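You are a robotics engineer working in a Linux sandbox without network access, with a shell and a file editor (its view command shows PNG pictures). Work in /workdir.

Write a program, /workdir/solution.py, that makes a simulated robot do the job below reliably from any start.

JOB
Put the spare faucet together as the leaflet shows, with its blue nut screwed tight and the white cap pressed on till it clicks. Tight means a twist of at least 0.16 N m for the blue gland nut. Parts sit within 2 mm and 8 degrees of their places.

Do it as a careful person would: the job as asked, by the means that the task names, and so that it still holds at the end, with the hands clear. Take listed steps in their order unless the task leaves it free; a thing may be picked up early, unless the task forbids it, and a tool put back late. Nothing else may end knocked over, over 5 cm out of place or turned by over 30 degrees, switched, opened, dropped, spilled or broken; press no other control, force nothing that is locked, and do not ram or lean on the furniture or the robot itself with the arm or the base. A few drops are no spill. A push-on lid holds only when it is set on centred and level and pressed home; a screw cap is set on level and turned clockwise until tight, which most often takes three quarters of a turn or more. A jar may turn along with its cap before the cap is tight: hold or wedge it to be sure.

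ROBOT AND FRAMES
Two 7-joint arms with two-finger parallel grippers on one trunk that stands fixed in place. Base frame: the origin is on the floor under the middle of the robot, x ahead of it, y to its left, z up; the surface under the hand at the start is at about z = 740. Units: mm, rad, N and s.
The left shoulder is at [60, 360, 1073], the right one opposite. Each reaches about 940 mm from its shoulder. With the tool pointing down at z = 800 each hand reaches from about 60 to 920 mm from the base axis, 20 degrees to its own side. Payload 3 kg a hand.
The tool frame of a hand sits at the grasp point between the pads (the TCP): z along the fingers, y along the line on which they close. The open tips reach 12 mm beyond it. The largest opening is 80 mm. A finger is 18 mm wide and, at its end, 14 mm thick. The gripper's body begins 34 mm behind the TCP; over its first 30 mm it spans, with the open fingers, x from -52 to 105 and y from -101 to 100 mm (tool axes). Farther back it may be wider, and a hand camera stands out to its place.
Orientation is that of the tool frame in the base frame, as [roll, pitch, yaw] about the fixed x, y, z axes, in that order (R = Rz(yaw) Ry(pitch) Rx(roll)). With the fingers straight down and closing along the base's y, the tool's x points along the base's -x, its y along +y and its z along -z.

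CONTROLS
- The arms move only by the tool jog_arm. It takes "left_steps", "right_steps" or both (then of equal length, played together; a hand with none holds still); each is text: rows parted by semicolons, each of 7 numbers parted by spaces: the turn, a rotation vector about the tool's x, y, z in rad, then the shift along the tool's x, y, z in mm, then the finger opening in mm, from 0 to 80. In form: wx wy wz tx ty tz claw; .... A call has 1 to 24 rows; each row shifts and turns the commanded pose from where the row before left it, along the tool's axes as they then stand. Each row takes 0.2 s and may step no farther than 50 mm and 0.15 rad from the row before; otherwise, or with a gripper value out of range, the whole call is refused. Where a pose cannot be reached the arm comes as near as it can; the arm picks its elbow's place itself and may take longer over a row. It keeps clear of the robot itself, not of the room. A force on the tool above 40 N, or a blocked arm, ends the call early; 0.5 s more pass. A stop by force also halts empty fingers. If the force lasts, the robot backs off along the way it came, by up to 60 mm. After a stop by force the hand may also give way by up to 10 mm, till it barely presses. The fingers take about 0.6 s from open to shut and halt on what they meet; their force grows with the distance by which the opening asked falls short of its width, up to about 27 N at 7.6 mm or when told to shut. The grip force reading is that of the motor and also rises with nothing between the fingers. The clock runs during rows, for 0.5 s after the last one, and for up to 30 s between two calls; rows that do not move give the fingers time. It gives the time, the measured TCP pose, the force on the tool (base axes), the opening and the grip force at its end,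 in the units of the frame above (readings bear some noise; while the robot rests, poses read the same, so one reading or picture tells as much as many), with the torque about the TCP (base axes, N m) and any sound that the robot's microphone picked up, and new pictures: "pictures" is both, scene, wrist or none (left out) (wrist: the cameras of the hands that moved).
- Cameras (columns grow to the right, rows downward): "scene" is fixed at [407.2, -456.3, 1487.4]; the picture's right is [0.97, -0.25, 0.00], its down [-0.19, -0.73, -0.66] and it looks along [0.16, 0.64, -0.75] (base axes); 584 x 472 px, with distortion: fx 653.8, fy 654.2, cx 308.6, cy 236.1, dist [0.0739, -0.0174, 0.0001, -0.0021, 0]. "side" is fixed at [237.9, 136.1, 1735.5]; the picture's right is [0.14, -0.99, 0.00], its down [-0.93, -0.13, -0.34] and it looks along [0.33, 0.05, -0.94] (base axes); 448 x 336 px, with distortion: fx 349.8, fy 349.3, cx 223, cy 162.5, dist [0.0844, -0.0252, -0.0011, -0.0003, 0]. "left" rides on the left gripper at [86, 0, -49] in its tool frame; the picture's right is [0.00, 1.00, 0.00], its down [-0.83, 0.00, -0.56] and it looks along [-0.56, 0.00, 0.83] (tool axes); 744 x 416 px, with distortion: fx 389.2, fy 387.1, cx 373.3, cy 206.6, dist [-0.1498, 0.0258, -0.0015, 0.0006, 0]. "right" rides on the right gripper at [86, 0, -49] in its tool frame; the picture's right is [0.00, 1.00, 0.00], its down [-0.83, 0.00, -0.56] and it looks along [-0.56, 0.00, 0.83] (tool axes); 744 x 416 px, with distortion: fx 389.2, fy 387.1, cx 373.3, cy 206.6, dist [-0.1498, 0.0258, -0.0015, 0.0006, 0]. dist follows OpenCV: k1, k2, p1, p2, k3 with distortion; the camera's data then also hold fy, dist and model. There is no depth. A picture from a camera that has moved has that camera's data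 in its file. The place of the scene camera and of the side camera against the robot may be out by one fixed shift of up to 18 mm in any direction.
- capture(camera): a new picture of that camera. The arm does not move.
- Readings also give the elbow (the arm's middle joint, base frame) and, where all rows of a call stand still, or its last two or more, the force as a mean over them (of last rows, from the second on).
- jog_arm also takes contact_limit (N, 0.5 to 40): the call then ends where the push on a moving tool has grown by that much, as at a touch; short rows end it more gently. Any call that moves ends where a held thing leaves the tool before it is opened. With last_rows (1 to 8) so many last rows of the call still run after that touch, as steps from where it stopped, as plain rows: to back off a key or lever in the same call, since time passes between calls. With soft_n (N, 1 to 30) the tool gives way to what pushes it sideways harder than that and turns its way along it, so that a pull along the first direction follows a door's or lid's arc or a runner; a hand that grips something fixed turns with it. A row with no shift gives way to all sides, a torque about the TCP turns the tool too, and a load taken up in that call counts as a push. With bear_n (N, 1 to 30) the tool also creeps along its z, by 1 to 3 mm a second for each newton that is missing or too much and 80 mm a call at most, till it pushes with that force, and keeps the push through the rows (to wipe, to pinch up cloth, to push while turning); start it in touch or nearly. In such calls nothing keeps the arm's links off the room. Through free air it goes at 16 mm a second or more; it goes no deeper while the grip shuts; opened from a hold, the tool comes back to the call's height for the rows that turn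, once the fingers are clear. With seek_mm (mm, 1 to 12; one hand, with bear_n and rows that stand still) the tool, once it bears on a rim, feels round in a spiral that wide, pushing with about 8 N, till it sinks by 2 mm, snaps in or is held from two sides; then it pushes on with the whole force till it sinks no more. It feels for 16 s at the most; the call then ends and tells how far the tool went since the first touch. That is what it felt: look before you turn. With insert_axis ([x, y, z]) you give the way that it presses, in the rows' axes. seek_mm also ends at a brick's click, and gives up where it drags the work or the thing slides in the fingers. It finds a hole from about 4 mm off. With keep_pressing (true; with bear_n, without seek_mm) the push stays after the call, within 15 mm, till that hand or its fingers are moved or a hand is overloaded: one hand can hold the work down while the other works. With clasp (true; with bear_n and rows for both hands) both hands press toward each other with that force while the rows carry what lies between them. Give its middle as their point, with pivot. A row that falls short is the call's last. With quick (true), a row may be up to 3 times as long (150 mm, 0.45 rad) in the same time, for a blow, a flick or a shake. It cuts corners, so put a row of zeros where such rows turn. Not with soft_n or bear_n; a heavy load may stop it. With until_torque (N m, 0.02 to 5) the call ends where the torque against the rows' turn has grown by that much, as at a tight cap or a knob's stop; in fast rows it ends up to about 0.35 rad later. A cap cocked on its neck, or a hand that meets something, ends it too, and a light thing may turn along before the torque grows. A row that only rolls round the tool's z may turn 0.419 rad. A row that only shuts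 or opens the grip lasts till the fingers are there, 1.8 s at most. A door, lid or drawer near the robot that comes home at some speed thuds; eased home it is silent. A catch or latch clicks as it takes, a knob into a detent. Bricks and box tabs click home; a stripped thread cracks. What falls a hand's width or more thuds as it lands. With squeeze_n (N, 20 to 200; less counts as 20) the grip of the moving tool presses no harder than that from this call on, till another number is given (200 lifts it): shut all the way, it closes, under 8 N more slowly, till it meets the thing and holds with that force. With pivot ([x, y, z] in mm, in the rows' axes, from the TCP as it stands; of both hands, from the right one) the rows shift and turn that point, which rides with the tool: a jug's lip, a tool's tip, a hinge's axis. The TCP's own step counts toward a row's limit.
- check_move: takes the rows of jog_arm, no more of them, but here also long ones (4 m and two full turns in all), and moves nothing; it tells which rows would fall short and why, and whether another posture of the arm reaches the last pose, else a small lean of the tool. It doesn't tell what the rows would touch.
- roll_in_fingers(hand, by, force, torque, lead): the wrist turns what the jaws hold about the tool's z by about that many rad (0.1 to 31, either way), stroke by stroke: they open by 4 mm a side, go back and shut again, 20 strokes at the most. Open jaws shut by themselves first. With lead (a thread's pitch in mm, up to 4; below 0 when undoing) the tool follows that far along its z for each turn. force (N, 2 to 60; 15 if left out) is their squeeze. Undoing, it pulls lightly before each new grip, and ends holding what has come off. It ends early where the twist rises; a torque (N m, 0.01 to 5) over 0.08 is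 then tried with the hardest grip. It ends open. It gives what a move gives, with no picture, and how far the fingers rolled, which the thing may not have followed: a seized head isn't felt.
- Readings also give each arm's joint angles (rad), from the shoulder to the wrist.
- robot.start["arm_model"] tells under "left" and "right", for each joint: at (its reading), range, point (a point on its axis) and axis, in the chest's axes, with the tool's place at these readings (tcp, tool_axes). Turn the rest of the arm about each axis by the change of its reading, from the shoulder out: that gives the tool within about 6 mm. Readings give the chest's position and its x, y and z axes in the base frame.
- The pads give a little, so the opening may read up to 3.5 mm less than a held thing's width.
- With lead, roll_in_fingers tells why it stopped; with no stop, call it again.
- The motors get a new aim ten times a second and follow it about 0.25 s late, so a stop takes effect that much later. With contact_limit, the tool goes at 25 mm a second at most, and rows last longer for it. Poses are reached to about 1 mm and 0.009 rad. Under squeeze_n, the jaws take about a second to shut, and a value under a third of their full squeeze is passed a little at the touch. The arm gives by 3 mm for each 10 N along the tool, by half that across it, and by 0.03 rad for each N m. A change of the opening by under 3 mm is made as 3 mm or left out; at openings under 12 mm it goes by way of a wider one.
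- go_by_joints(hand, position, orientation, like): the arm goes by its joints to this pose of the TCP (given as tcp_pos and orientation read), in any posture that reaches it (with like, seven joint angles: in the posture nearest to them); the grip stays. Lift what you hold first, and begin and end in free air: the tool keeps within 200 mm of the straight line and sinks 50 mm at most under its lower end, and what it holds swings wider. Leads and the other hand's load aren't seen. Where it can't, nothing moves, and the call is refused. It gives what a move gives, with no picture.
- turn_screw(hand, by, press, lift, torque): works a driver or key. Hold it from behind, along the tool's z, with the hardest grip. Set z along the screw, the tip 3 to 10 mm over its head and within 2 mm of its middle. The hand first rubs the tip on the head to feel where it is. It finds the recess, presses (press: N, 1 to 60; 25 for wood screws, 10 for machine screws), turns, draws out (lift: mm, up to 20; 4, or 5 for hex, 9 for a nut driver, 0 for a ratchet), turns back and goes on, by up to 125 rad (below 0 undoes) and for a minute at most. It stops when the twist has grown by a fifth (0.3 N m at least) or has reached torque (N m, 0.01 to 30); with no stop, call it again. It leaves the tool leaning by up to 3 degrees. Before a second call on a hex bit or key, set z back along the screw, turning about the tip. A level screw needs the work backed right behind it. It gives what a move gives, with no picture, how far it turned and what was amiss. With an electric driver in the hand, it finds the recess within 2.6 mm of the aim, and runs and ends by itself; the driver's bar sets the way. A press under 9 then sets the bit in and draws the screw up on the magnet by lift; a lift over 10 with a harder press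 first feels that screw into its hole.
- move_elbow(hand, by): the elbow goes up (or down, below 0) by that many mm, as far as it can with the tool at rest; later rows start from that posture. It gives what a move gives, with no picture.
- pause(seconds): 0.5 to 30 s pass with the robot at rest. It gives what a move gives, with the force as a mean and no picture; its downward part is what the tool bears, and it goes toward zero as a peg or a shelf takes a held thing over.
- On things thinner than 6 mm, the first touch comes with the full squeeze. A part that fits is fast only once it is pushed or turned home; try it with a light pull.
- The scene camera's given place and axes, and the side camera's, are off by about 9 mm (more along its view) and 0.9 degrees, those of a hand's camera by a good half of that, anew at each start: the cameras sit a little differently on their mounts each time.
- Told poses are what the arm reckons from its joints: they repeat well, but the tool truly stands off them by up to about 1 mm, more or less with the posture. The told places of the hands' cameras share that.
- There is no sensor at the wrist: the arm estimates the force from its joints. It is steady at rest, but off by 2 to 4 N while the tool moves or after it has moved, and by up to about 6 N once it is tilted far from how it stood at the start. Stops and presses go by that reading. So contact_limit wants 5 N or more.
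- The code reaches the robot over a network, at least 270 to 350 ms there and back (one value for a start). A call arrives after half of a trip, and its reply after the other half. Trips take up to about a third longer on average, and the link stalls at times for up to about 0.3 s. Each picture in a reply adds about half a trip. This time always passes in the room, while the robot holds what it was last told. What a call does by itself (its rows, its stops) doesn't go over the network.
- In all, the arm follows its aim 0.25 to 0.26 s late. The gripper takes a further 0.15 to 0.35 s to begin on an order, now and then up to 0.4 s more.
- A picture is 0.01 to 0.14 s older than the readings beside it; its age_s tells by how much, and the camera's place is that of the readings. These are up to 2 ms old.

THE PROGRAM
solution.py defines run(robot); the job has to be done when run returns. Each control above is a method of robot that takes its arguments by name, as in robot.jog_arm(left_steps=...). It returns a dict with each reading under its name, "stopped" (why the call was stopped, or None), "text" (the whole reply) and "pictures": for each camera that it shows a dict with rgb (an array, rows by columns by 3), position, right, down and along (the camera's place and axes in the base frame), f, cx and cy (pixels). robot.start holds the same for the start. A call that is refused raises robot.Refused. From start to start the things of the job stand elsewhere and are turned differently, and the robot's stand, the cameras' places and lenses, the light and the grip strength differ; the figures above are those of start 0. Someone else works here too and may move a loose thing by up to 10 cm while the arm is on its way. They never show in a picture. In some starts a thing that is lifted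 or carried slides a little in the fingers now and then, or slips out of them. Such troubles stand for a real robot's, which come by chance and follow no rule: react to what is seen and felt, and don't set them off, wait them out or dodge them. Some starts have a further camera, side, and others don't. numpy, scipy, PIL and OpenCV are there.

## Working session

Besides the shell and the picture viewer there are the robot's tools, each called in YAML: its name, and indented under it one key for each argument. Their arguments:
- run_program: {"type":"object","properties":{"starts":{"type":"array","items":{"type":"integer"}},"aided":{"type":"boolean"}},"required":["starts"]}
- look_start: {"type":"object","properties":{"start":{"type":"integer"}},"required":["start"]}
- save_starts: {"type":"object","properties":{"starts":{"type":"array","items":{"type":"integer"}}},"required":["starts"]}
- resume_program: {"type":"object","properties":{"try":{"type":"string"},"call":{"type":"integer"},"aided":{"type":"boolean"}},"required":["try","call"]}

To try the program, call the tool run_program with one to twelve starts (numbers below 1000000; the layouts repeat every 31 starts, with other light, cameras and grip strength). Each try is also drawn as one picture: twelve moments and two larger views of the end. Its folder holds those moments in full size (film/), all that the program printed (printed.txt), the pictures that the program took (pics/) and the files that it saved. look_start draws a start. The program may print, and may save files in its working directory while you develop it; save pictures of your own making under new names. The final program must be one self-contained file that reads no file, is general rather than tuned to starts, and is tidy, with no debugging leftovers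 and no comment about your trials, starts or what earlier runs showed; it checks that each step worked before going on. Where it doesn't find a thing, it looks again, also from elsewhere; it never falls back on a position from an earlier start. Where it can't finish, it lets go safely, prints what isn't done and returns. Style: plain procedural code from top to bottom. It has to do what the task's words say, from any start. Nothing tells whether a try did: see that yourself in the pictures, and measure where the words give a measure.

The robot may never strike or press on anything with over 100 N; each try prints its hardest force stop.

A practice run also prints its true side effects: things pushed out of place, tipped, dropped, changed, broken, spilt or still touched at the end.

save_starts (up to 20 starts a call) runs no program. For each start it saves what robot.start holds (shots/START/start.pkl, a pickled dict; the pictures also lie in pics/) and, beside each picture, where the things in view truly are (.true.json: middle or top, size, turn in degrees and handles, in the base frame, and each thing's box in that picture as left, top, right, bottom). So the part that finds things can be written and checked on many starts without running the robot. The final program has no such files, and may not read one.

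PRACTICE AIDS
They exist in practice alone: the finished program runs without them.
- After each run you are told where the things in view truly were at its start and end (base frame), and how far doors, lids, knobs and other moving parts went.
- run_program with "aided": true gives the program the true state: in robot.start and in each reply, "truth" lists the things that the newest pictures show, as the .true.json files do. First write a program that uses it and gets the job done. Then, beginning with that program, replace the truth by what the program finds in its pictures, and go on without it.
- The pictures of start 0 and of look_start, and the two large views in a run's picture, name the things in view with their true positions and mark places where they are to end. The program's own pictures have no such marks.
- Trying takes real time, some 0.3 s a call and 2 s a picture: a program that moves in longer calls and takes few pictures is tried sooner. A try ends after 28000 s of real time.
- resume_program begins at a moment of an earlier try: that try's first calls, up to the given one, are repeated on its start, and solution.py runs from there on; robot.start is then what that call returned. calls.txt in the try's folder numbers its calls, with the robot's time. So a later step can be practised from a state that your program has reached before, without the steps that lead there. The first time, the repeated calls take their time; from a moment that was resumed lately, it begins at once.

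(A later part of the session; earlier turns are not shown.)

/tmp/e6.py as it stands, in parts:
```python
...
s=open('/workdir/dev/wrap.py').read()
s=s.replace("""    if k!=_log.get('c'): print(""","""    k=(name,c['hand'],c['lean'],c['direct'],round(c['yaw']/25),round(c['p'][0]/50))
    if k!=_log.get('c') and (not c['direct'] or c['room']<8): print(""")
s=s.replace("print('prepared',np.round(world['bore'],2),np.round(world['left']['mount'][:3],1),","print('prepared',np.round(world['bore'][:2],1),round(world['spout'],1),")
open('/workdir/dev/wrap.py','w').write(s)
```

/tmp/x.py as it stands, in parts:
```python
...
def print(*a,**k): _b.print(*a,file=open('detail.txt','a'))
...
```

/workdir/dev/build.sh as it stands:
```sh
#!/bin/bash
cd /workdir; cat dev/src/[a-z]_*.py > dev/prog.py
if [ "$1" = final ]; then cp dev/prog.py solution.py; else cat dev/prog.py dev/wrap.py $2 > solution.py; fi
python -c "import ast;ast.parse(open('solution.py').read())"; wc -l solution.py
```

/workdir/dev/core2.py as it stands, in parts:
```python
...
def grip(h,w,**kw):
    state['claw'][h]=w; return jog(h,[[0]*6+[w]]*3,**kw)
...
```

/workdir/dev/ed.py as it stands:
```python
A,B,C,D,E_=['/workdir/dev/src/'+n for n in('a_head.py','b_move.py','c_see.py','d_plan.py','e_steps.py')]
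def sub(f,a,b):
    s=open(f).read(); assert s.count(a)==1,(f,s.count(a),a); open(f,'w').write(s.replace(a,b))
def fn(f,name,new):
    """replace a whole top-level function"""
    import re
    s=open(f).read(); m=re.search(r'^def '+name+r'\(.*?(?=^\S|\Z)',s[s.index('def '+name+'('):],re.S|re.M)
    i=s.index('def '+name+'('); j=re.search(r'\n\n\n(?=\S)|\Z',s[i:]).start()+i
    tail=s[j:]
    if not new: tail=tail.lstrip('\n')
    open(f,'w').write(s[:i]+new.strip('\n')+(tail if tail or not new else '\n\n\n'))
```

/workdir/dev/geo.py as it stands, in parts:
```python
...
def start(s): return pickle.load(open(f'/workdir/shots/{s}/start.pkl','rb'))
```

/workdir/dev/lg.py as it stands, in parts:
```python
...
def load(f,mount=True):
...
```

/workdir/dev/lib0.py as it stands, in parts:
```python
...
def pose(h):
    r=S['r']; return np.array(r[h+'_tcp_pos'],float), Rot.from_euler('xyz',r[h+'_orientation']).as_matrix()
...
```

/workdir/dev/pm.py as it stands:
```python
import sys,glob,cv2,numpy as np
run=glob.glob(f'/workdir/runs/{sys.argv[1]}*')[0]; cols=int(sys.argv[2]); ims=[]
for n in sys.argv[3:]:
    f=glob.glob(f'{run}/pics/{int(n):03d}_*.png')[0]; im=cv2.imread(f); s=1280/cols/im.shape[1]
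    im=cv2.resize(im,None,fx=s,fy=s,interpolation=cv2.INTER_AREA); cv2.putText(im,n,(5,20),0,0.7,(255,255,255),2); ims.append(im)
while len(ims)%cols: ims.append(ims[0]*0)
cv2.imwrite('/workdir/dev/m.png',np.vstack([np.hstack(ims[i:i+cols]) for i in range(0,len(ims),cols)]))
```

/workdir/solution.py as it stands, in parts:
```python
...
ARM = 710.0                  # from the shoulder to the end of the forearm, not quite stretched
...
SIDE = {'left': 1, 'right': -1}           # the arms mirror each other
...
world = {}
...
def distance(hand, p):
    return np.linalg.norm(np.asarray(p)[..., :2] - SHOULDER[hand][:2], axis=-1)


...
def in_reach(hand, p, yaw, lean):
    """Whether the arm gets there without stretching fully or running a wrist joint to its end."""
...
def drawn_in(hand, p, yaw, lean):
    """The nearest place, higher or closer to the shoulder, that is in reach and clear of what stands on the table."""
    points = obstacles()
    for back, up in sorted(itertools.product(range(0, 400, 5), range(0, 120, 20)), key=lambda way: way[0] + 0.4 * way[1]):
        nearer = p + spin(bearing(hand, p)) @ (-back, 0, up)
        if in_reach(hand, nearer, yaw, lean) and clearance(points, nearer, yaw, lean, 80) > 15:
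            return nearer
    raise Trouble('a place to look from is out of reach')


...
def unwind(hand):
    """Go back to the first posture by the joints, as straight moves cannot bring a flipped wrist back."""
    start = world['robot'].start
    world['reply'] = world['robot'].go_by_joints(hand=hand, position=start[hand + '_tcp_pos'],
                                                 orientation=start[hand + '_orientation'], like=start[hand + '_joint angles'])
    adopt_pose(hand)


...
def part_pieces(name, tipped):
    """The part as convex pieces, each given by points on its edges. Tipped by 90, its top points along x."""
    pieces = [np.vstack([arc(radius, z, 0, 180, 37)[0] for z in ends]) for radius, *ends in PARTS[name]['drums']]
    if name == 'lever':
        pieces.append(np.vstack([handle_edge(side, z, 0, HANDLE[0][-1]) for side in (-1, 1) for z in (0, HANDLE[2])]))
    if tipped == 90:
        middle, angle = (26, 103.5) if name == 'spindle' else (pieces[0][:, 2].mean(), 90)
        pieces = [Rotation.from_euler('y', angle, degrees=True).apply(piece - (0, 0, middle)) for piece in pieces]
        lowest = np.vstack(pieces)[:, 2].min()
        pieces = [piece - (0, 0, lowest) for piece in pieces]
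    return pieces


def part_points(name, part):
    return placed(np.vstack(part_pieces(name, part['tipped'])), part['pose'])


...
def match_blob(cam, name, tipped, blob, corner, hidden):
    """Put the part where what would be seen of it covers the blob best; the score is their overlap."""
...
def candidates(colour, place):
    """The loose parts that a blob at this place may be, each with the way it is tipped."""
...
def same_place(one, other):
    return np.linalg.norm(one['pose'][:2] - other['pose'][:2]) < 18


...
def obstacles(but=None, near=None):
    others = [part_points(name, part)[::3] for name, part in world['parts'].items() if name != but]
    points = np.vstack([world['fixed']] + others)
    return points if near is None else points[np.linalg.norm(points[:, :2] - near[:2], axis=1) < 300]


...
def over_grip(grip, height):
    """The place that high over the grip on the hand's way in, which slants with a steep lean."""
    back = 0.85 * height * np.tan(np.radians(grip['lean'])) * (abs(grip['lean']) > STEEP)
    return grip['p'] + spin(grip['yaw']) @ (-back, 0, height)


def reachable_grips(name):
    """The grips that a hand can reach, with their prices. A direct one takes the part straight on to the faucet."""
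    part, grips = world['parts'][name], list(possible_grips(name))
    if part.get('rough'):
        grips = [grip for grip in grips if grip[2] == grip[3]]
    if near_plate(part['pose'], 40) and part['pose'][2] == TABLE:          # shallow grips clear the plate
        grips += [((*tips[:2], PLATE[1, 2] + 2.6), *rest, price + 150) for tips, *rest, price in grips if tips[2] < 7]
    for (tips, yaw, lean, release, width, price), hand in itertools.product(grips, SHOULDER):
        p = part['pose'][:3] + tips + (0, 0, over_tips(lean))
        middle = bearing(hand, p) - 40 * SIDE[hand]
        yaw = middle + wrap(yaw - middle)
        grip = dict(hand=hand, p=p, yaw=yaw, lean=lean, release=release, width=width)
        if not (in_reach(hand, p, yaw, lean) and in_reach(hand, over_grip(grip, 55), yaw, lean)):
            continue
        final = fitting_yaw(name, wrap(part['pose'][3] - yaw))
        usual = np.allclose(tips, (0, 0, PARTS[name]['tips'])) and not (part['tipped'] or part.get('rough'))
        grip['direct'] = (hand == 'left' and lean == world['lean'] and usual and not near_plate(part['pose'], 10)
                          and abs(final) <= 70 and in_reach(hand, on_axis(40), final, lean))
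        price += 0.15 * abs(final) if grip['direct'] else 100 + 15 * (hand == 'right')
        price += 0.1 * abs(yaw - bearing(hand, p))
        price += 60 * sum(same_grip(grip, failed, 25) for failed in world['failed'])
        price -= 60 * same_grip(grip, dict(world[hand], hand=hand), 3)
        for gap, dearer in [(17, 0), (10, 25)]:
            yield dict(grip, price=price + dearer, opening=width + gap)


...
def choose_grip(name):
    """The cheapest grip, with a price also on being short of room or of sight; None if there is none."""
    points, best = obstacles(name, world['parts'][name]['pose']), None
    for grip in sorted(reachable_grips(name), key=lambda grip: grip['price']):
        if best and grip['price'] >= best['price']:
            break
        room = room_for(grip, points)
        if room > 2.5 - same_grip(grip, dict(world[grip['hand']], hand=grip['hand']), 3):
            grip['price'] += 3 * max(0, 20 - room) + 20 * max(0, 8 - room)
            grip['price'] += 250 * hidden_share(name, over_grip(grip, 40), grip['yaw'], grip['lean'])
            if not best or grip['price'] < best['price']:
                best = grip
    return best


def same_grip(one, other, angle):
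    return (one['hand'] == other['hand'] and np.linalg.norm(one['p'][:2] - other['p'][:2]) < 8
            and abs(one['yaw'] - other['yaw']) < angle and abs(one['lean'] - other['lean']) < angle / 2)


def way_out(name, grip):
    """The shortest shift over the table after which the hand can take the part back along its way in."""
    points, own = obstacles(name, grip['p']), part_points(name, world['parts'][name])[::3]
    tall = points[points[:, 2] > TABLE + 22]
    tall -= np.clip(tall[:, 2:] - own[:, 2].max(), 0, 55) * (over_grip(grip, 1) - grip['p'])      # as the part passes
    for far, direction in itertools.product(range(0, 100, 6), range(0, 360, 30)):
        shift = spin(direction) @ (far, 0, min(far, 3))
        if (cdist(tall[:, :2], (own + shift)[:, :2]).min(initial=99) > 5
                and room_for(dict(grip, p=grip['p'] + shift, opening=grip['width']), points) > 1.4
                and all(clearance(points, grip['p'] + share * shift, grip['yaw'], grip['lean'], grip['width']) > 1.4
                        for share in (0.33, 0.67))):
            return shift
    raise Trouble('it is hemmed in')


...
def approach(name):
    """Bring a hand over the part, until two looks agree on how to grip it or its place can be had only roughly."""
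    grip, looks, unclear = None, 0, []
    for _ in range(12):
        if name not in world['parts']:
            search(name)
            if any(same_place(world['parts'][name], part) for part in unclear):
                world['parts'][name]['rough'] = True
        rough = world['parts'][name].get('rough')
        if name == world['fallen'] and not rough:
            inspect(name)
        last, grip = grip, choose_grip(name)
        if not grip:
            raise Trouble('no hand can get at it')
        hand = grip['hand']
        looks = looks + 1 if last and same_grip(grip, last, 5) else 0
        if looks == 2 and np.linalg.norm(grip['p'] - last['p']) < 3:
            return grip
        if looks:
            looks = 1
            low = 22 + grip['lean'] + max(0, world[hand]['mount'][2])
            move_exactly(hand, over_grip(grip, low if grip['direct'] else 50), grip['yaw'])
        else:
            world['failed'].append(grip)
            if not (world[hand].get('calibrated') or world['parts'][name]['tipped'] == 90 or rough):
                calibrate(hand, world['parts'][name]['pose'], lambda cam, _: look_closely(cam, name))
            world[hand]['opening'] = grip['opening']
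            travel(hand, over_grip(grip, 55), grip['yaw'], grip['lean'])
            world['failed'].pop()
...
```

```bash
cd /workdir; python - <<'E'
import sys; sys.path.insert(0,'dev')
from ed import *
sub(D,"        price -= 60 * same_grip(grip, dict(world[hand], hand=hand), 3)\n","        price -= 60 * under_way(grip)\n")
sub(D,"        if room > 2.5 - same_grip(grip, dict(world[grip['hand']], hand=grip['hand']), 3):\n","        if room > 2.5 - under_way(grip):\n")
sub(D,"def way_out(name, grip):","""def under_way(grip):
    \"\"\"Whether the hand already stands on its way in to this grip.\"\"\"
    arm = dict(world[grip['hand']], hand=grip['hand'])
    return same_grip(dict(grip, p=over_grip(grip, arm['p'][2] - grip['p'][2])), arm, 3)


def way_out(name, grip):""")
E
dev/build.sh final; python dev/t_ping.py solution.py | cut -c1-260 | sed 's/here.*->/->/'; awk 'length>120{print FILENAME": "FNR": "length": "$0}' dev/src/*.py
```

```text
1439 solution.py
[719.94594361  70.82430369 845.        ] -180.0 0 [-3.068e+00 -2.020e-01  3.007e+00  1.600e-02  9.000e-03 -1.000e-03]
{'packing ring': array([620.1,  86.1, 740. ,   0. ]), 'nut': array([673.2, -66.2, 740. ,   0. ]), 'disc': array([656.7,   6.4, 740. ,   0. ]), 'strainer': array([565.9, 298.7, 740. ,   0. ]), 'lever': array([ 810.9, -105.6,  740. ,   98.9]), 'seat ring': array
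343 at [600. 112. 813.] -50 31 q 1.0 [621.2  84.3] -> (-50, 31, 113, 10.3, 43.5, array([618. ,  88.1, 757.1]))
358 at [589.  90. 813.] -10 31 q 1.0 [621.8  85.2] -> (-10, 31, 112, 10.3, 43.5, array([616.9,  86.1, 757.1]))
374 at [600. 104. 812.] -40 31 q 1.0 [621.3  84.5] -> (-10, 31, 170, 10.9, 43.5, array([616.4,  85.4, 757.1]))
387 at [589.  91. 812.] -10 31 q 1.0 [622.4  85.2] -> (-10, 31, 113, 9.8, 43.5, array([617.5,  86. , 757.1]))
401 at [601. 103. 812.] -40 31 q 1.0 [621.3  84.2] -> (-10, 31, 170, 11.0, 43.5, array([616.4,  85.1, 757.1]))
414 at [589.  90. 812.] -10 31 q 1.0 [621.3  85.4] -> (-10, 31, 110, 10.9, 43.5, array([616.4,  86.2, 757.1]))
417 at [591.  91. 808.] -10 31 q 1.0 [622.2  85.1] -> (-10, 31, 113, 10.0, 43.5, array([617.2,  85.9, 757.1]))
430 at [601. 104. 813.] -40 31 q 1.0 [621.3  84.3] -> (-10, 31, 170, 11.0, 43.5, array([616.4,  85.1, 757.1]))
442 at [589.  90. 813.] -10 31 q 1.0 [622.  85.] -> (-10, 31, 112, 10.2, 43.5, array([617.1,  85.9, 757.1]))
455 at [600. 104. 812.] -40 31 q 1.0 [620.8  84.8] -> (-10, 31, 168, 11.4, 43.5, array([615.8,  85.7, 757.1]))
dev/src/a_head.py: 54: 121: HANDLE = ((0, 62, 68.5), (6.4, 8, 4), 7.0)     # of the lever: distances from the hub's middle, half widths there, height
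dev/src/b_move.py: 36: 122:     return stretch <= ARM and distance(hand, wrist) > 290 + 7 * max(0, outward) and -190 <= SIDE[hand] * (yaw - az) <= 108
dev/src/b_move.py: 42: 122:     for back, up in sorted(itertools.product(range(0, 400, 5), range(0, 120, 20)), key=lambda way: way[0] + 0.4 * way[1]):
dev/src/b_move.py: 179: 122:     if min(room) < min(room[0], room[-1], 25) - 3 or not all(in_reach(hand, pose[:3], *pose[3:]) for pose in poses[2:-2]):
dev/src/b_move.py: 193: 126:                                                  orientation=start[hand + '_orientation'], like=start[hand + '_joint angles'])
dev/src/c_see.py: 41: 121:     bent = np.stack([x * k + 2 * p1 * x * y + p2 * (r2 + 2 * x * x), y * k + p1 * (r2 + 2 * y * y) + 2 * p2 * x * y], -1)
dev/src/c_see.py: 118: 124:     offset = steps[best] + 0.75 + np.clip(0.25 * (before - after) / np.minimum(before - 2 * peak + after, -1e-6), -0.5, 0.5)
dev/src/c_see.py: 348: 126:         yaws = range(0, 360 if name == 'spindle' else 180, 4) if name == world['fallen'] else world['parts'][name]['pose'][3:]
dev/src/c_see.py: 411: 125:             matches = [match_blob(cam, name, tipped, blob, corner, hidden[box]) for name, tipped in candidates(colour, place)
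dev/src/d_plan.py: 187: 121:     if world['parts'][name]['tipped'] == 90 or not seen and any(same_place(before, other) for other in spotted.values()):
dev/src/d_plan.py: 288: 125:                          offset=(part['pose'][:3] - here) @ axes * (1, 0, 1), points=(part_points(name, part) - here) @ axes)
```

```bash
cd /workdir; python - <<'E'
import sys; sys.path.insert(0,'dev')
from ed import *
sub(D,"    grip, looks, unclear = None, 0, []\n    for _ in range(12):\n","    grip, looks, unclear = None, 0, []\n    for count in range(12):\n")
sub(D,"""        if looks == 2 and np.linalg.norm(grip['p'] - last['p']) < 3:
            return grip
""","""        if looks == 2 and np.linalg.norm(grip['p'] - last['p']) < 3:
            return grip
        if last and not looks and count > 2:          # a grip given up grows dearer, so that the choice comes to rest
            world['failed'].append(last)
""")
sub(A,"HANDLE = ((0, 62, 68.5), (6.4, 8, 4), 7.0)     # of the lever: distances from the hub's middle, half widths there, height",
"# The lever's handle: distances from the hub's middle, the half widths there, and its height.\nHANDLE = ((0, 62, 68.5), (6.4, 8, 4), 7.0)")
sub(B,"    return stretch <= ARM and distance(hand, wrist) > 290 + 7 * max(0, outward) and -190 <= SIDE[hand] * (yaw - az) <= 108",
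"    wound = SIDE[hand] * (yaw - az)\n    return stretch <= ARM and distance(hand, wrist) > 290 + 7 * max(0, outward) and -190 <= wound <= 108")
sub(B,"""    points = obstacles()
    for back, up in sorted(itertools.product(range(0, 400, 5), range(0, 120, 20)), key=lambda way: way[0] + 0.4 * way[1]):""",
"""    points, ways = obstacles(), itertools.product(range(0, 400, 5), range(0, 120, 20))
    for back, up in sorted(ways, key=lambda way: way[0] + 0.4 * way[1]):""")
sub(B,"""    if min(room) < min(room[0], room[-1], 25) - 3 or not all(in_reach(hand, pose[:3], *pose[3:]) for pose in poses[2:-2]):""",
"""    reached = all(in_reach(hand, pose[:3], *pose[3:]) for pose in poses[2:-2])
    if min(room) < min(room[0], room[-1], 25) - 3 or not reached:""")
sub(B,"""    start = world['robot'].start
    world['reply'] = world['robot'].go_by_joints(hand=hand, position=start[hand + '_tcp_pos'],
                                                 orientation=start[hand + '_orientation'], like=start[hand + '_joint angles'])""",
"""    robot = world['robot']
    position, orientation, joints = (robot.start[hand + key] for key in ('_tcp_pos', '_orientation', '_joint angles'))
    world['reply'] = robot.go_by_joints(hand=hand, position=position, orientation=orientation, like=joints)""")
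sub(C,"""    bent = np.stack([x * k + 2 * p1 * x * y + p2 * (r2 + 2 * x * x), y * k + p1 * (r2 + 2 * y * y) + 2 * p2 * x * y], -1)""",
"""    bent = np.stack([x * k + 2 * p1 * x * y + p2 * (r2 + 2 * x * x),
                     y * k + 2 * p2 * x * y + p1 * (r2 + 2 * y * y)], -1)""")
sub(C,"""    offset = steps[best] + 0.75 + np.clip(0.25 * (before - after) / np.minimum(before - 2 * peak + after, -1e-6), -0.5, 0.5)""",
"""    bend = np.minimum(before - 2 * peak + after, -1e-6)
    offset = steps[best] + 0.75 + np.clip(0.25 * (before - after) / bend, -0.5, 0.5)""")
sub(C,"""    if tipped == 90:
        yaws = range(0, 360 if name == 'spindle' else 180, 4) if name == world['fallen'] else world['parts'][name]['pose'][3:]
""","""    if tipped == 90 and name == world['fallen']:
        yaws = range(0, 360 if name == 'spindle' else 180, 4)
    elif tipped == 90:
        yaws = world['parts'][name]['pose'][3:]
""")
sub(C,"""            matches = [match_blob(cam, name, tipped, blob, corner, hidden[box]) for name, tipped in candidates(colour, place)
                       if name == world['fallen'] or not first]""",
"""            matches = [match_blob(cam, name, tipped, blob, corner, hidden[box])
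                       for name, tipped in candidates(colour, place) if name == world['fallen'] or not first]""")
sub(D,"""    if world['parts'][name]['tipped'] == 90 or not seen and any(same_place(before, other) for other in spotted.values()):""",
"""    replaced = not seen and any(same_place(before, other) for other in spotted.values())
    if world['parts'][name]['tipped'] == 90 or replaced:""")
sub(D,"""                         offset=(part['pose'][:3] - here) @ axes * (1, 0, 1), points=(part_points(name, part) - here) @ axes)""",
"""                         offset=(part['pose'][:3] - here) @ axes * (1, 0, 1),
                         points=(part_points(name, part) - here) @ axes)""")
E
dev/build.sh final; awk 'length>120' solution.py; python -m pyflakes solution.py 2>&1 | head; python dev/t_ping.py solution.py | cut -c1-260 | sed 's/here.*->/->/' | head -5; tail -c 200 solution.py | od -c | tail -3; cp solution.py dev/final_v3.py
```

```text
1450 solution.py
python3.13: No module named pyflakes
[719.93668378  70.82697304 845.        ] -180.0 0 [-3.045e+00 -2.120e-01  2.992e+00  1.600e-02  9.000e-03 -1.000e-03]
{'packing ring': array([620.1,  86.1, 740. ,   0. ]), 'nut': array([673.2, -66.2, 740. ,   0. ]), 'disc': array([656.7,   6.3, 740. ,   0. ]), 'strainer': array([565.9, 298.7, 740. ,   0. ]), 'lever': array([ 810.9, -105.6,  740. ,   98.9]), 'seat ring': array
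343 at [600. 112. 813.] -50 31 q 1.0 [621.2  84.3] -> (-50, 31, 113, 10.3, 43.5, array([618. ,  88.2, 757.1]))
358 at [589.  90. 813.] -10 31 q 1.0 [621.8  85.2] -> (-10, 31, 112, 10.3, 43.5, array([616.9,  86.1, 757.1]))
374 at [600. 104. 812.] -40 31 q 1.0 [621.3  84.6] -> (-10, 31, 170, 10.9, 43.5, array([616.4,  85.4, 757.1]))
0000260   o   t       c   l   e   a   r       (   {   r   e   a   s   o
0000300   n   }   )   '   )  \n  \n  \n
0000310
```

run_program:
  starts: [5012,5013,5014,5015,5016,5017,5018,5019,5020,5021,5040]

```text
start 5012: the program ran to its end; ended at 726 s after 458 calls; force stops 0; side effects: none; picture: runs/061_start5012/film.png
truly, at the start (base frame, mm): steel strainer cup middle [602.0, 150.0, 746.0], turned 0.0 degrees; black seat ring middle [534.0, 157.0, 745.0], turned -85.0 degrees; white valve disc middle [481.0, -107.0, 745.0], turned -76.0 degrees; brass spindle middle [570.0, -198.0, 766.0], turned -70.0 degrees; red packing ring middle [710.0, -40.0, 745.0], turned 175.0 degrees; blue faucet lever middle [669.0, -138.0, 746.0], turned 120.0 degrees; blue gland nut middle [448.0, 66.0, 748.0], turned -174.0 degrees; white lever cap middle [598.0, -143.0, 746.0], turned 80.0 degrees; fan wheel middle [570.0, -460.0, 761.0], turned -90.0 degrees; blower side plate middle [737.0, -459.0, 765.0], turned -70.0 degrees; faucet leaflet middle [886.0, 67.0, 873.0], turned -94.0 degrees
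truly, at the end (base frame, mm): steel strainer cup middle [670.0, 70.0, 800.0], turned 53.0 degrees; black seat ring middle [670.0, 70.0, 811.0], turned -65.0 degrees; white valve disc middle [670.0, 70.0, 822.0], turned -90.0 degrees; brass spindle middle [670.0, 70.0, 854.0], turned 1.0 degrees; red packing ring middle [670.0, 71.0, 841.0], turned -145.0 degrees; blue faucet lever middle [642.0, 70.0, 867.0], turned -179.0 degrees; blue gland nut middle [670.0, 70.0, 844.0], turned -134.0 degrees; white lever cap middle [670.0, 70.0, 880.0], turned 120.0 degrees; fan wheel middle [570.0, -460.0, 761.0], turned -90.0 degrees

start 5013: the program ran to its end; ended at 787 s after 473 calls; force stops 0; side effects: none; picture: runs/061_start5013/film.png
truly, at the start (base frame, mm): steel strainer cup middle [753.0, 380.0, 746.0], turned -44.0 degrees; black seat ring middle [697.0, 26.0, 745.0], turned -154.0 degrees; white valve disc middle [671.0, 274.0, 745.0], turned 20.0 degrees; brass spindle middle [787.0, 200.0, 766.0], turned -89.0 degrees; red packing ring middle [525.0, 258.0, 745.0], turned -101.0 degrees; blue faucet lever middle [734.0, -57.0, 746.0], turned -41.0 degrees; blue gland nut middle [594.0, 153.0, 748.0], turned -95.0 degrees; white lever cap middle [703.0, 375.0, 746.0], turned -91.0 degrees
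truly, at the end (base frame, mm): steel strainer cup middle [720.0, 120.0, 800.0], turned -43.0 degrees; black seat ring middle [720.0, 121.0, 811.0], turned 150.0 degrees; white valve disc middle [720.0, 120.0, 822.0], turned 89.0 degrees; brass spindle middle [720.0, 120.0, 854.0], turned 0.0 degrees; red packing ring middle [721.0, 119.0, 841.0], turned -91.0 degrees; blue faucet lever middle [692.0, 119.0, 867.0], turned -180.0 degrees; blue gland nut middle [720.0, 120.0, 844.0], turned -10.0 degrees; white lever cap middle [720.0, 120.0, 880.0], turned -91.0 degrees; fan wheel middle [620.0, -410.0, 761.0], turned -90.0 degrees
fitting the lever: stopped in row 16 (left hand): the held thing left the tool; the commanded pose is now the measured one

start 5014: the program ran to its end; ended at 797 s after 511 calls; force stops 0; side effects: none; picture: runs/061_start5014/film.png
truly, at the start (base frame, mm): steel strainer cup middle [855.0, 359.0, 746.0], turned 125.0 degrees; black seat ring middle [737.0, 320.0, 745.0], turned 20.0 degrees; white valve disc middle [556.0, 288.0, 745.0], turned 62.0 degrees; brass spindle middle [535.0, -18.0, 766.0], turned 83.0 degrees; red packing ring middle [488.0, 352.0, 745.0], turned 74.0 degrees; blue faucet lever middle [632.0, -230.0, 746.0], turned 164.0 degrees; blue gland nut middle [484.0, 202.0, 748.0], turned 54.0 degrees; white lever cap middle [644.0, 227.0, 746.0], turned 74.0 degrees
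truly, at the end (base frame, mm): steel strainer cup middle [670.0, 120.0, 800.0], turned 160.0 degrees; black seat ring middle [670.0, 120.0, 811.0], turned 27.0 degrees; white valve disc middle [670.0, 120.0, 822.0], turned 90.0 degrees; red packing ring middle [670.0, 120.0, 841.0], turned 74.0 degrees; blue faucet lever middle [642.0, 119.0, 867.0], turned -180.0 degrees; blue gland nut middle [670.0, 120.0, 844.0], turned 81.0 degrees; white lever cap middle [670.0, 120.0, 880.0], turned 134.0 degrees; fan wheel middle [570.0, -410.0, 761.0], turned -90.0 degrees
fitting the seat ring: the fingers did not shut on it

start 5015: the program ran to its end; ended at 904 s after 535 calls; force stops 0; side effects: none; picture: runs/061_start5015/film.png
truly, at the start (base frame, mm): steel strainer cup middle [720.0, 271.0, 746.0], turned -60.0 degrees; black seat ring middle [538.0, -7.0, 745.0], turned 55.0 degrees; white valve disc middle [765.0, -77.0, 745.0], turned 103.0 degrees; brass spindle middle [679.0, 79.0, 766.0], turned -90.0 degrees; red packing ring middle [648.0, 244.0, 745.0], turned 162.0 degrees; blue faucet lever middle [757.0, -155.0, 746.0], turned 0.0 degrees; blue gland nut middle [764.0, 161.0, 748.0], turned -126.0 degrees; white lever cap middle [658.0, 167.0, 746.0], turned -83.0 degrees
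truly, at the end (base frame, mm): steel strainer cup middle [820.0, 70.0, 800.0], turned -71.0 degrees; black seat ring middle [821.0, 70.0, 811.0], turned 92.0 degrees; white valve disc middle [820.0, 70.0, 822.0], turned 88.0 degrees; brass spindle middle [820.0, 70.0, 854.0], turned -90.0 degrees; red packing ring middle [820.0, 70.0, 841.0], turned 171.0 degrees; blue faucet lever middle [792.0, 70.0, 867.0], turned -180.0 degrees; blue gland nut middle [820.0, 70.0, 844.0], turned -72.0 degrees; white lever cap middle [820.0, 70.0, 880.0], turned -63.0 degrees
fitting the lever: stopped in row 7 (right hand): the held thing left the tool; the commanded pose is now the measured one

start 5016: the program ran to its end; ended at 700 s after 419 calls; force stops 0; side effects: none; picture: runs/061_start5016/film.png
truly, at the start (base frame, mm): steel strainer cup middle [737.0, 487.0, 746.0], turned 159.0 degrees; black seat ring middle [617.0, 78.0, 745.0], turned 6.0 degrees; white valve disc middle [461.0, 336.0, 745.0], turned -10.0 degrees; brass spindle middle [681.0, 281.0, 766.0], turned 29.0 degrees; red packing ring middle [627.0, 420.0, 745.0], turned -105.0 degrees; blue faucet lever middle [711.0, 58.0, 746.0], turned -130.0 degrees; blue gland nut middle [575.0, -21.0, 748.0], turned 77.0 degrees; white lever cap middle [623.0, 195.0, 746.0], turned -99.0 degrees
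truly, at the end (base frame, mm): steel strainer cup middle [720.0, 170.0, 800.0], turned 147.0 degrees; black seat ring middle [720.0, 170.0, 811.0], turned -15.0 degrees; white valve disc middle [720.0, 170.0, 822.0], turned 90.0 degrees; brass spindle middle [720.0, 170.0, 854.0], turned 91.0 degrees; red packing ring middle [720.0, 170.0, 841.0], turned -115.0 degrees; blue faucet lever middle [692.0, 170.0, 867.0], turned -179.0 degrees; blue gland nut middle [720.0, 170.0, 844.0], turned 116.0 degrees; white lever cap middle [720.0, 170.0, 880.0], turned -67.0 degrees; faucet leaflet middle [931.0, 292.0, 873.0], turned -77.0 degrees; fan wheel middle [620.0, -360.0, 761.0], turned -90.0 degrees

start 5017: the program ran to its end; ended at 833 s after 522 calls; force stops 0; side effects: none; picture: runs/061_start5017/film.png
truly, at the start (base frame, mm): steel strainer cup middle [533.0, -8.0, 746.0], turned 132.0 degrees; black seat ring middle [583.0, -210.0, 745.0], turned 34.0 degrees; white valve disc middle [602.0, -120.0, 745.0], turned 139.0 degrees; brass spindle middle [368.0, -25.0, 766.0], turned -170.0 degrees; red packing ring middle [561.0, 93.0, 745.0], turned 32.0 degrees; blue faucet lever middle [682.0, -247.0, 746.0], turned -116.0 degrees; blue gland nut middle [573.0, 203.0, 748.0], turned -19.0 degrees; white lever cap middle [581.0, 345.0, 746.0], turned 28.0 degrees; fan wheel middle [570.0, -460.0, 761.0], turned -90.0 degrees; faucet leaflet middle [896.0, 161.0, 873.0], turned -82.0 degrees
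truly, at the end (base frame, mm): steel strainer cup middle [670.0, 70.0, 800.0], turned 126.0 degrees; black seat ring middle [670.0, 70.0, 811.0], turned 89.0 degrees; white valve disc middle [670.0, 70.0, 822.0], turned -88.0 degrees; brass spindle middle [670.0, 70.0, 854.0], turned -89.0 degrees; red packing ring middle [670.0, 70.0, 841.0], turned 11.0 degrees; blue faucet lever middle [642.0, 69.0, 867.0], turned -179.0 degrees; blue gland nut middle [670.0, 70.0, 844.0], turned 3.0 degrees; white lever cap middle [670.0, 70.0, 880.0], turned 28.0 degrees; fan wheel middle [570.0, -460.0, 761.0], turned -90.0 degrees; faucet leaflet middle [896.0, 161.0, 873.0], turned -82.0 degrees
fitting the packing ring: stopped in row 3 (left hand): the held thing left the tool; the commanded pose is now the measured one
fitting the lever: stopped in row 4 (right hand): the held thing left the tool; the commanded pose is now the measured one

start 5018: the program ran to its end; ended at 1237 s after 691 calls; force stops 0; side effects: none; picture: runs/061_start5018/film.png
truly, at the start (base frame, mm): steel strainer cup middle [552.0, 62.0, 746.0], turned -149.0 degrees; black seat ring middle [784.0, 166.0, 745.0], turned -89.0 degrees; white valve disc middle [641.0, 181.0, 745.0], turned -166.0 degrees; brass spindle middle [623.0, 97.0, 766.0], turned 30.0 degrees; red packing ring middle [569.0, 7.0, 745.0], turned -75.0 degrees; blue faucet lever middle [578.0, -72.0, 746.0], turned 118.0 degrees; blue gland nut middle [702.0, -77.0, 748.0], turned 77.0 degrees; white lever cap middle [707.0, 233.0, 746.0], turned 102.0 degrees
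truly, at the end (base frame, mm): steel strainer cup middle [670.0, 70.0, 800.0], turned -145.0 degrees; black seat ring middle [670.0, 70.0, 811.0], turned -95.0 degrees; white valve disc middle [670.0, 70.0, 822.0], turned -84.0 degrees; brass spindle middle [670.0, 70.0, 854.0], turned 179.0 degrees; red packing ring middle [670.0, 70.0, 841.0], turned -95.0 degrees; blue faucet lever middle [642.0, 70.0, 867.0], turned 179.0 degrees; blue gland nut middle [670.0, 70.0, 844.0], turned 112.0 degrees; white lever cap middle [670.0, 70.0, 880.0], turned 112.0 degrees; fan wheel middle [570.0, -460.0, 761.0], turned -90.0 degrees
fitting the lever: stopped in row 4 (left hand): the held thing left the tool; the commanded pose is now the measured one
fitting the lever: stopped in row 5 (left hand): the held thing left the tool; the commanded pose is now the measured one
fitting the lever: stopped in row 9 (left hand): the held thing left the tool; the commanded pose is now the measured one

start 5019: the program ran to its end; ended at 684 s after 407 calls; force stops 0; side effects: none; picture: runs/061_start5019/film.png
truly, at the start (base frame, mm): steel strainer cup middle [450.0, 247.0, 746.0], turned -50.0 degrees; black seat ring middle [541.0, 210.0, 745.0], turned -102.0 degrees; white valve disc middle [656.0, 282.0, 745.0], turned -92.0 degrees; brass spindle middle [663.0, -80.0, 766.0], turned 52.0 degrees; red packing ring middle [665.0, 32.0, 745.0], turned 54.0 degrees; blue faucet lever middle [580.0, 2.0, 746.0], turned 12.0 degrees; blue gland nut middle [547.0, 143.0, 748.0], turned 116.0 degrees; white lever cap middle [701.0, 349.0, 746.0], turned 49.0 degrees
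truly, at the end (base frame, mm): steel strainer cup middle [670.0, 120.0, 800.0], turned -30.0 degrees; black seat ring middle [670.0, 120.0, 811.0], turned -52.0 degrees; white valve disc middle [670.0, 120.0, 822.0], turned -90.0 degrees; brass spindle middle [670.0, 120.0, 854.0], turned 91.0 degrees; red packing ring middle [670.0, 120.0, 841.0], turned -15.0 degrees; blue faucet lever middle [642.0, 119.0, 867.0], turned -179.0 degrees; blue gland nut middle [670.0, 120.0, 844.0], turned -173.0 degrees; white lever cap middle [670.0, 120.0, 880.0], turned 49.0 degrees; fan wheel middle [570.0, -410.0, 761.0], turned -90.0 degrees; faucet leaflet middle [895.0, 118.0, 873.0], turned -96.0 degrees

start 5020: the program ran to its end; ended at 799 s after 478 calls; force stops 0; side effects: none; picture: runs/061_start5020/film.png
truly, at the start (base frame, mm): steel strainer cup middle [566.0, 146.0, 746.0], turned -88.0 degrees; black seat ring middle [628.0, 97.0, 745.0], turned 6.0 degrees; white valve disc middle [619.0, 192.0, 745.0], turned -105.0 degrees; brass spindle middle [656.0, 8.0, 766.0], turned -48.0 degrees; red packing ring middle [488.0, 262.0, 745.0], turned -171.0 degrees; blue faucet lever middle [717.0, -90.0, 746.0], turned 13.0 degrees; blue gland nut middle [782.0, 209.0, 748.0], turned -83.0 degrees; white lever cap middle [524.0, 94.0, 746.0], turned -93.0 degrees
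truly, at the end (base frame, mm): steel strainer cup middle [720.0, 70.0, 800.0], turned -80.0 degrees; black seat ring middle [720.0, 70.0, 811.0], turned 90.0 degrees; white valve disc middle [720.0, 70.0, 822.0], turned -90.0 degrees; brass spindle middle [720.0, 70.0, 854.0], turned -89.0 degrees; red packing ring middle [720.0, 70.0, 841.0], turned -162.0 degrees; blue faucet lever middle [692.0, 70.0, 867.0], turned -179.0 degrees; blue gland nut middle [720.0, 70.0, 844.0], turned -47.0 degrees; white lever cap middle [720.0, 70.0, 880.0], turned -63.0 degrees; fan wheel middle [620.0, -460.0, 761.0], turned -90.0 degrees

start 5021: the program ran to its end; ended at 943 s after 587 calls; force stops 0; side effects: none; picture: runs/061_start5021/film.png
truly, at the start (base frame, mm): steel strainer cup middle [504.0, 231.0, 746.0], turned 46.0 degrees; black seat ring middle [739.0, 199.0, 745.0], turned 139.0 degrees; white valve disc middle [608.0, 238.0, 745.0], turned -118.0 degrees; brass spindle middle [609.0, 81.0, 766.0], turned -172.0 degrees; red packing ring middle [634.0, 311.0, 745.0], turned 70.0 degrees; blue faucet lever middle [808.0, -91.0, 746.0], turned -91.0 degrees; blue gland nut middle [628.0, 4.0, 748.0], turned 51.0 degrees; white lever cap middle [766.0, -142.0, 746.0], turned 36.0 degrees
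truly, at the end (base frame, mm): steel strainer cup middle [720.0, 70.0, 800.0], turned 59.0 degrees; black seat ring middle [720.0, 70.0, 811.0], turned -88.0 degrees; white valve disc middle [720.0, 70.0, 822.0], turned -89.0 degrees; brass spindle middle [720.0, 70.0, 854.0], turned -89.0 degrees; red packing ring middle [720.0, 70.0, 841.0], turned 70.0 degrees; blue faucet lever middle [692.0, 69.0, 867.0], turned -179.0 degrees; blue gland nut middle [720.0, 70.0, 844.0], turned 24.0 degrees; white lever cap middle [720.0, 70.0, 880.0], turned 99.0 degrees; fan wheel middle [620.0, -460.0, 761.0], turned -90.0 degrees

start 5040: the program ran to its end; ended at 888 s after 529 calls; force stops 0; side effects: none; picture: runs/061_start5040/film.png
truly, at the start (base frame, mm): steel strainer cup middle [567.0, 297.0, 746.0], turned 49.0 degrees; black seat ring middle [751.0, 191.0, 745.0], turned -114.0 degrees; white valve disc middle [657.0, 6.0, 745.0], turned 52.0 degrees; brass spindle middle [553.0, -236.0, 766.0], turned 14.0 degrees; red packing ring middle [621.0, 85.0, 745.0], turned 60.0 degrees; blue faucet lever middle [806.0, -79.0, 746.0], turned 97.0 degrees; blue gland nut middle [673.0, -68.0, 748.0], turned 35.0 degrees; white lever cap middle [814.0, 168.0, 746.0], turned 89.0 degrees
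truly, at the end (base frame, mm): steel strainer cup middle [720.0, 70.0, 800.0], turned 59.0 degrees; black seat ring middle [719.0, 70.0, 811.0], turned -53.0 degrees; white valve disc middle [720.0, 70.0, 822.0], turned 90.0 degrees; brass spindle middle [720.0, 70.0, 854.0], turned 89.0 degrees; red packing ring middle [720.0, 70.0, 841.0], turned 150.0 degrees; blue faucet lever middle [692.0, 71.0, 867.0], turned 179.0 degrees; blue gland nut middle [720.0, 70.0, 844.0], turned 59.0 degrees; white lever cap middle [720.0, 70.0, 880.0], turned 70.0 degrees; fan wheel middle [620.0, -460.0, 761.0], turned -90.0 degrees; faucet leaflet middle [952.0, 173.0, 873.0], turned -91.0 degrees
```

```bash
cd /workdir; python - <<'E'
import glob,json
r='/workdir/runs/061_start5018'
for f in sorted(glob.glob(r+'/pics/*.json'),key=lambda s:int(s.split('/')[-1].split('_')[0])):
    n=int(f.split('/')[-1].split('_')[0]); d=json.load(open(f))
    if n>150: print(f.split('/')[-1][:-5],*[round(v) for v in d['position']],end=' | ')
E
echo; sed -n '1,3p' runs/061_start5018/calls.txt; grep -v "jog_arm$\|capture$\|move_elbow$" runs/061_start5018/calls.txt | head
```

```text
155_left 642 269 862 | 157_left 642 268 829 | 172_left 610 77 937 | 176_left 650 78 962 | 181_left 651 78 962 | 186_left 622 233 830 | 188_left 623 230 824 | 220_left 374 46 877 | 223_left 375 47 845 | 254_left 651 76 962 | 280_left 492 -24 863 | 283_left 489 -22 830 | 300_left 620 76 977 | 303_left 629 -34 863 | 305_left 629 -33 830 | 321_left 621 77 977 | 397_left 550 -23 860 | 402_left 550 -22 827 | 410_left 559 88 1077 | 414_left 604 341 1096 | 418_left 415 342 1114 | 424_left 420 4 1111 | 429_left 590 -103 908 | 438_left 526 -41 841 | 442_left 529 -38 860 | 447_left 530 -37 827 | 458_left 560 88 1078 | 461_left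 604 341 1096 | 465_left 415 342 1114 | 473_left 420 4 1109 | 481_left 603 -133 908 | 491_left 541 -69 839 | 506_right 519 -143 958 | 511_right 522 -142 899 | 516_right 500 -192 869 | 520_right 567 -49 858 | 529_right 599 -212 859 | 533_right 520 -94 849 | 540_right 520 -144 834 | 545_right 599 -254 808 | 550_right 600 -251 803 | 579_left 437 -22 909 | 588_left 338 75 839 | 599_left 340 77 859 | 601_left 340 77 854 | 617_left 437 -22 908 | 621_left 370 42 839 | 629_left 522 71 809 | 632_left 518 69 804 | 647_left 437 -22 908 | 651_left 342 13 840 | 656_left 464 12 859 | 658_left 464 11 827 | 667_left 590 77 997 | 669_left 560 87 1078 | 671_left 604 341 1095 | 674_left 415 342 1114 | 680_left 420 4 1110 | 686_left 441 -36 908 | 693_left 375 28 840 | 698_left 479 39 859 | 700_left 479 39 827 | 717_left 591 77 997 | 719_left 591 77 997 | 722_left 623 250 861 | 726_left 623 249 829 | 745_left 621 77 977 | 748_left 591 77 998 | 
1 1.4 s jog_arm
2 2.8 s jog_arm
3 4.3 s jog_arm
```

```bash
cd /workdir; python dev/pm.py 061_start5018 3 176 181 254 402 429 447 481 658 686; sed -n '215,278p' runs/061_start5018/calls.txt | awk '{printf "%s:%s%s ",$1,$2,($4=="jog_arm"?"":" "$4)}'
```

```text
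215:353.6 216:354.8 217:355.9 218:356.3 capture 219:358.3 220:359.8 221:360.9 222:361.9 223:363.1 224:364.1 225:367.4 226:369.6 227:370.7 228:371.8 229:372.8 230:374.1 231:375.8 232:378.0 233:379.1 234:380.8 235:382.5 236:384.7 237:386.6 238:388.3 239:389.3 240:390.4 241:391.5 242:391.8 capture 243:393.6 244:394.6 245:395.1 capture 246:396.7 247:398.6 248:400.8 249:402.9 250:404.8 251:406.0 252:407.1 253:412.7 254:414.6 255:416.2 256:417.7 257:419.0 258:420.1 259:421.4 260:422.4 261:423.1 capture 262:426.1 263:427.7 264:428.1 capture 265:430.0 266:430.3 capture 267:432.1 268:434.0 269:435.2 270:436.4 271:438.6 272:440.7 273:443.0 274:444.1 275:445.3 276:451.0 277:452.9 278:454.6 
```

View /workdir/dev/m.png

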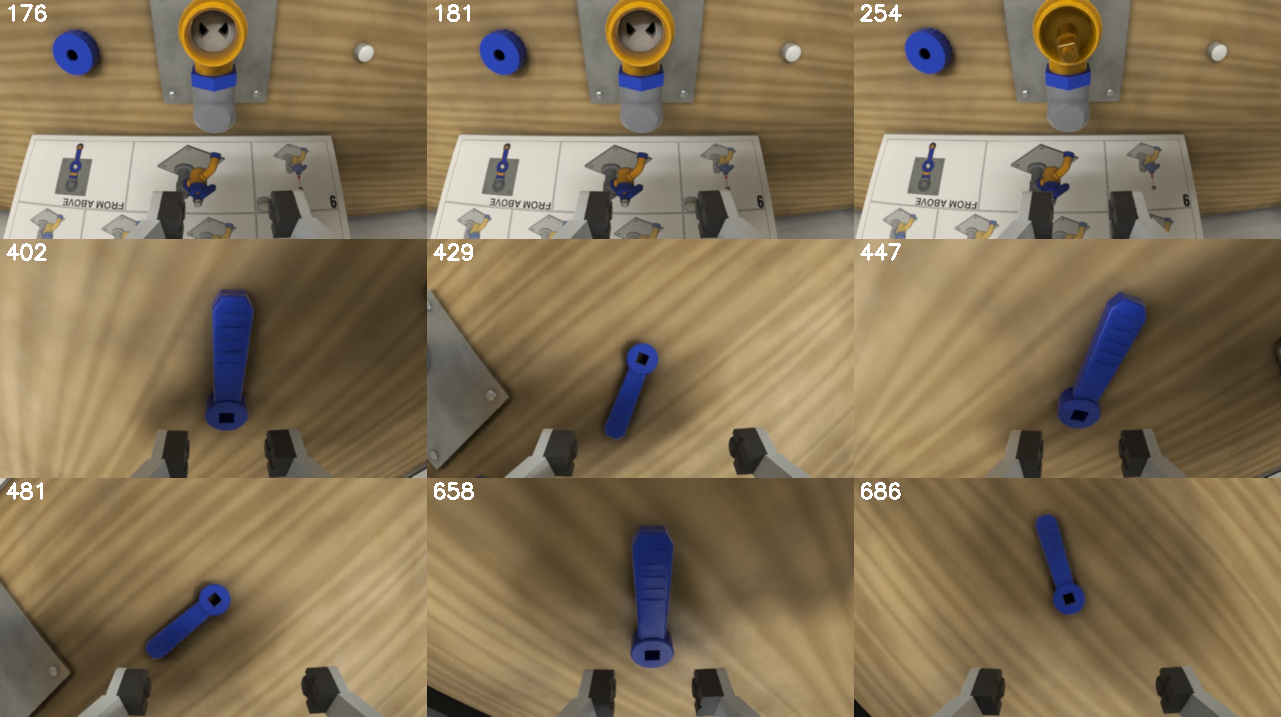

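```bash
cd /workdir; grep -H "left the tool" runs/0[4-6]*/printed.txt | grep -v "~stop" | sed -E 's#runs/([0-9]+)_start([0-9]+)/printed.txt:#\2 \1 #; s/(fitting|finishing) the //; s/: stopped in row ([0-9]+) \((.).*/ r\1\2/' | sort -n | awk '{k=$1" ("$1%31") "$2; $1=$2=""; a[k]=a[k]";"$0} END{for(k in a) print k a[k]}' | sort -n; ls -d runs/0[4-6]* | wc -l
python - <<'E'
import cv2,numpy as np
r='runs/061_start5018/pics/'
ims=[cv2.resize(cv2.imread(r+n)[y:y+120,310:430],None,fx=2.6,fy=2.6,interpolation=cv2.INTER_CUBIC) for n,y in[('181_left.png',0),('254_left.png',0),('300_left.png',90),('223_left.png',240)]]
cv2.imwrite('dev/m.png',np.hstack(ims))
E
```

```text
251 (3) 042;  spindle r11r
255 (7) 042;  spindle r5r
257 (9) 042;  seat ring r4r;  strainer r2l
259 (11) 043;  spindle: | [-49, -299, 9] t104 ok(16) | [85, -98, 26] t0 FAIL p128 stopped in row 2 (left hand): the held thing left the tool; the commanded pose is now the measured one
266 (18) 042;  lever r14r
286 (7) 048;  spindle r2l;  spindle r5r;  spindle r9l
296 (17) 047;  lever r24r;  strainer r2l
303 (24) 048;  lever r6l
309 (30) 048;  cap r12r
338 (28) 053;  lever r5l
4003 (4) 055;  packing ring r4l;  packing ring r7l
4005 (6) 055;  lever r5r
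4006 (7) 055;  lever r6l;  seat ring r15l
5002 (11) 060;  lever r3l
5009 (18) 060;  seat ring r6l
5011 (20) 060;  lever r6l
5013 (22) 061;  lever r16l
5015 (24) 061;  lever r7r
5017 (26) 061;  lever r4r;  packing ring r3l
5018 (27) 061;  lever r4l;  lever r5l;  lever r9l
94
```

View /workdir/dev/m.png

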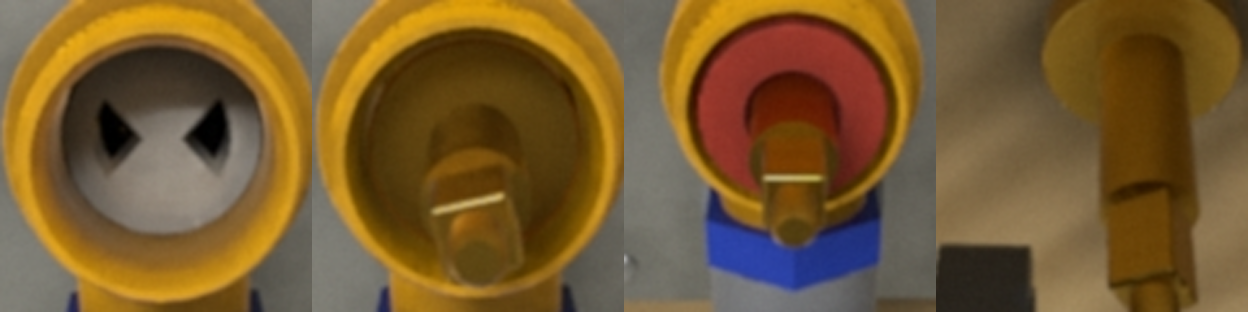

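```bash
cd /workdir; cat > dev/t_sq.py <<'E'
import glob,cv2,json,sys,numpy as np
ims=[]
for r in sorted(sum([glob.glob('runs/'+a+'_start*') for a in sys.argv[1:]],[])):
    fs=sorted(glob.glob(r+'/pics/*_left.json'),key=lambda s:int(s.split('/')[-1].split('_')[0]))
    ds=[json.load(open(f)) for f in fs]
    last=ds[-1]['position']
    c=[(f,d) for f,d in zip(fs,ds) if 950<d['position'][2]<985 and abs(d['position'][1]-last[1])<40 and 45<d['position'][0]-last[0]<70 and d['along'][0]>0.4]
    if not c: print(r,'none'); continue
    f,d=c[-1]; im=cv2.imread(f[:-4]+'png')[10:120,320:425]; im=cv2.resize(im,(160,168),interpolation=cv2.INTER_CUBIC)
    im=np.clip(im*(230/np.percentile(im[40:150,50:110],99)),0,255).astype(np.uint8)
    cv2.putText(im,r.split('start')[1],(2,14),0,0.5,(255,255,255),2); ims.append(im)
while len(ims)%8: ims.append(ims[0]*0)
cv2.imwrite('dev/m.png',np.vstack([np.hstack(ims[i:i+8]) for i in range(0,len(ims),8)]))
E
python dev/t_sq.py 055 060 061
```

```text
runs/055_start4006 none
runs/060_start5004 none
runs/060_start5005 none
runs/061_start5015 none
```

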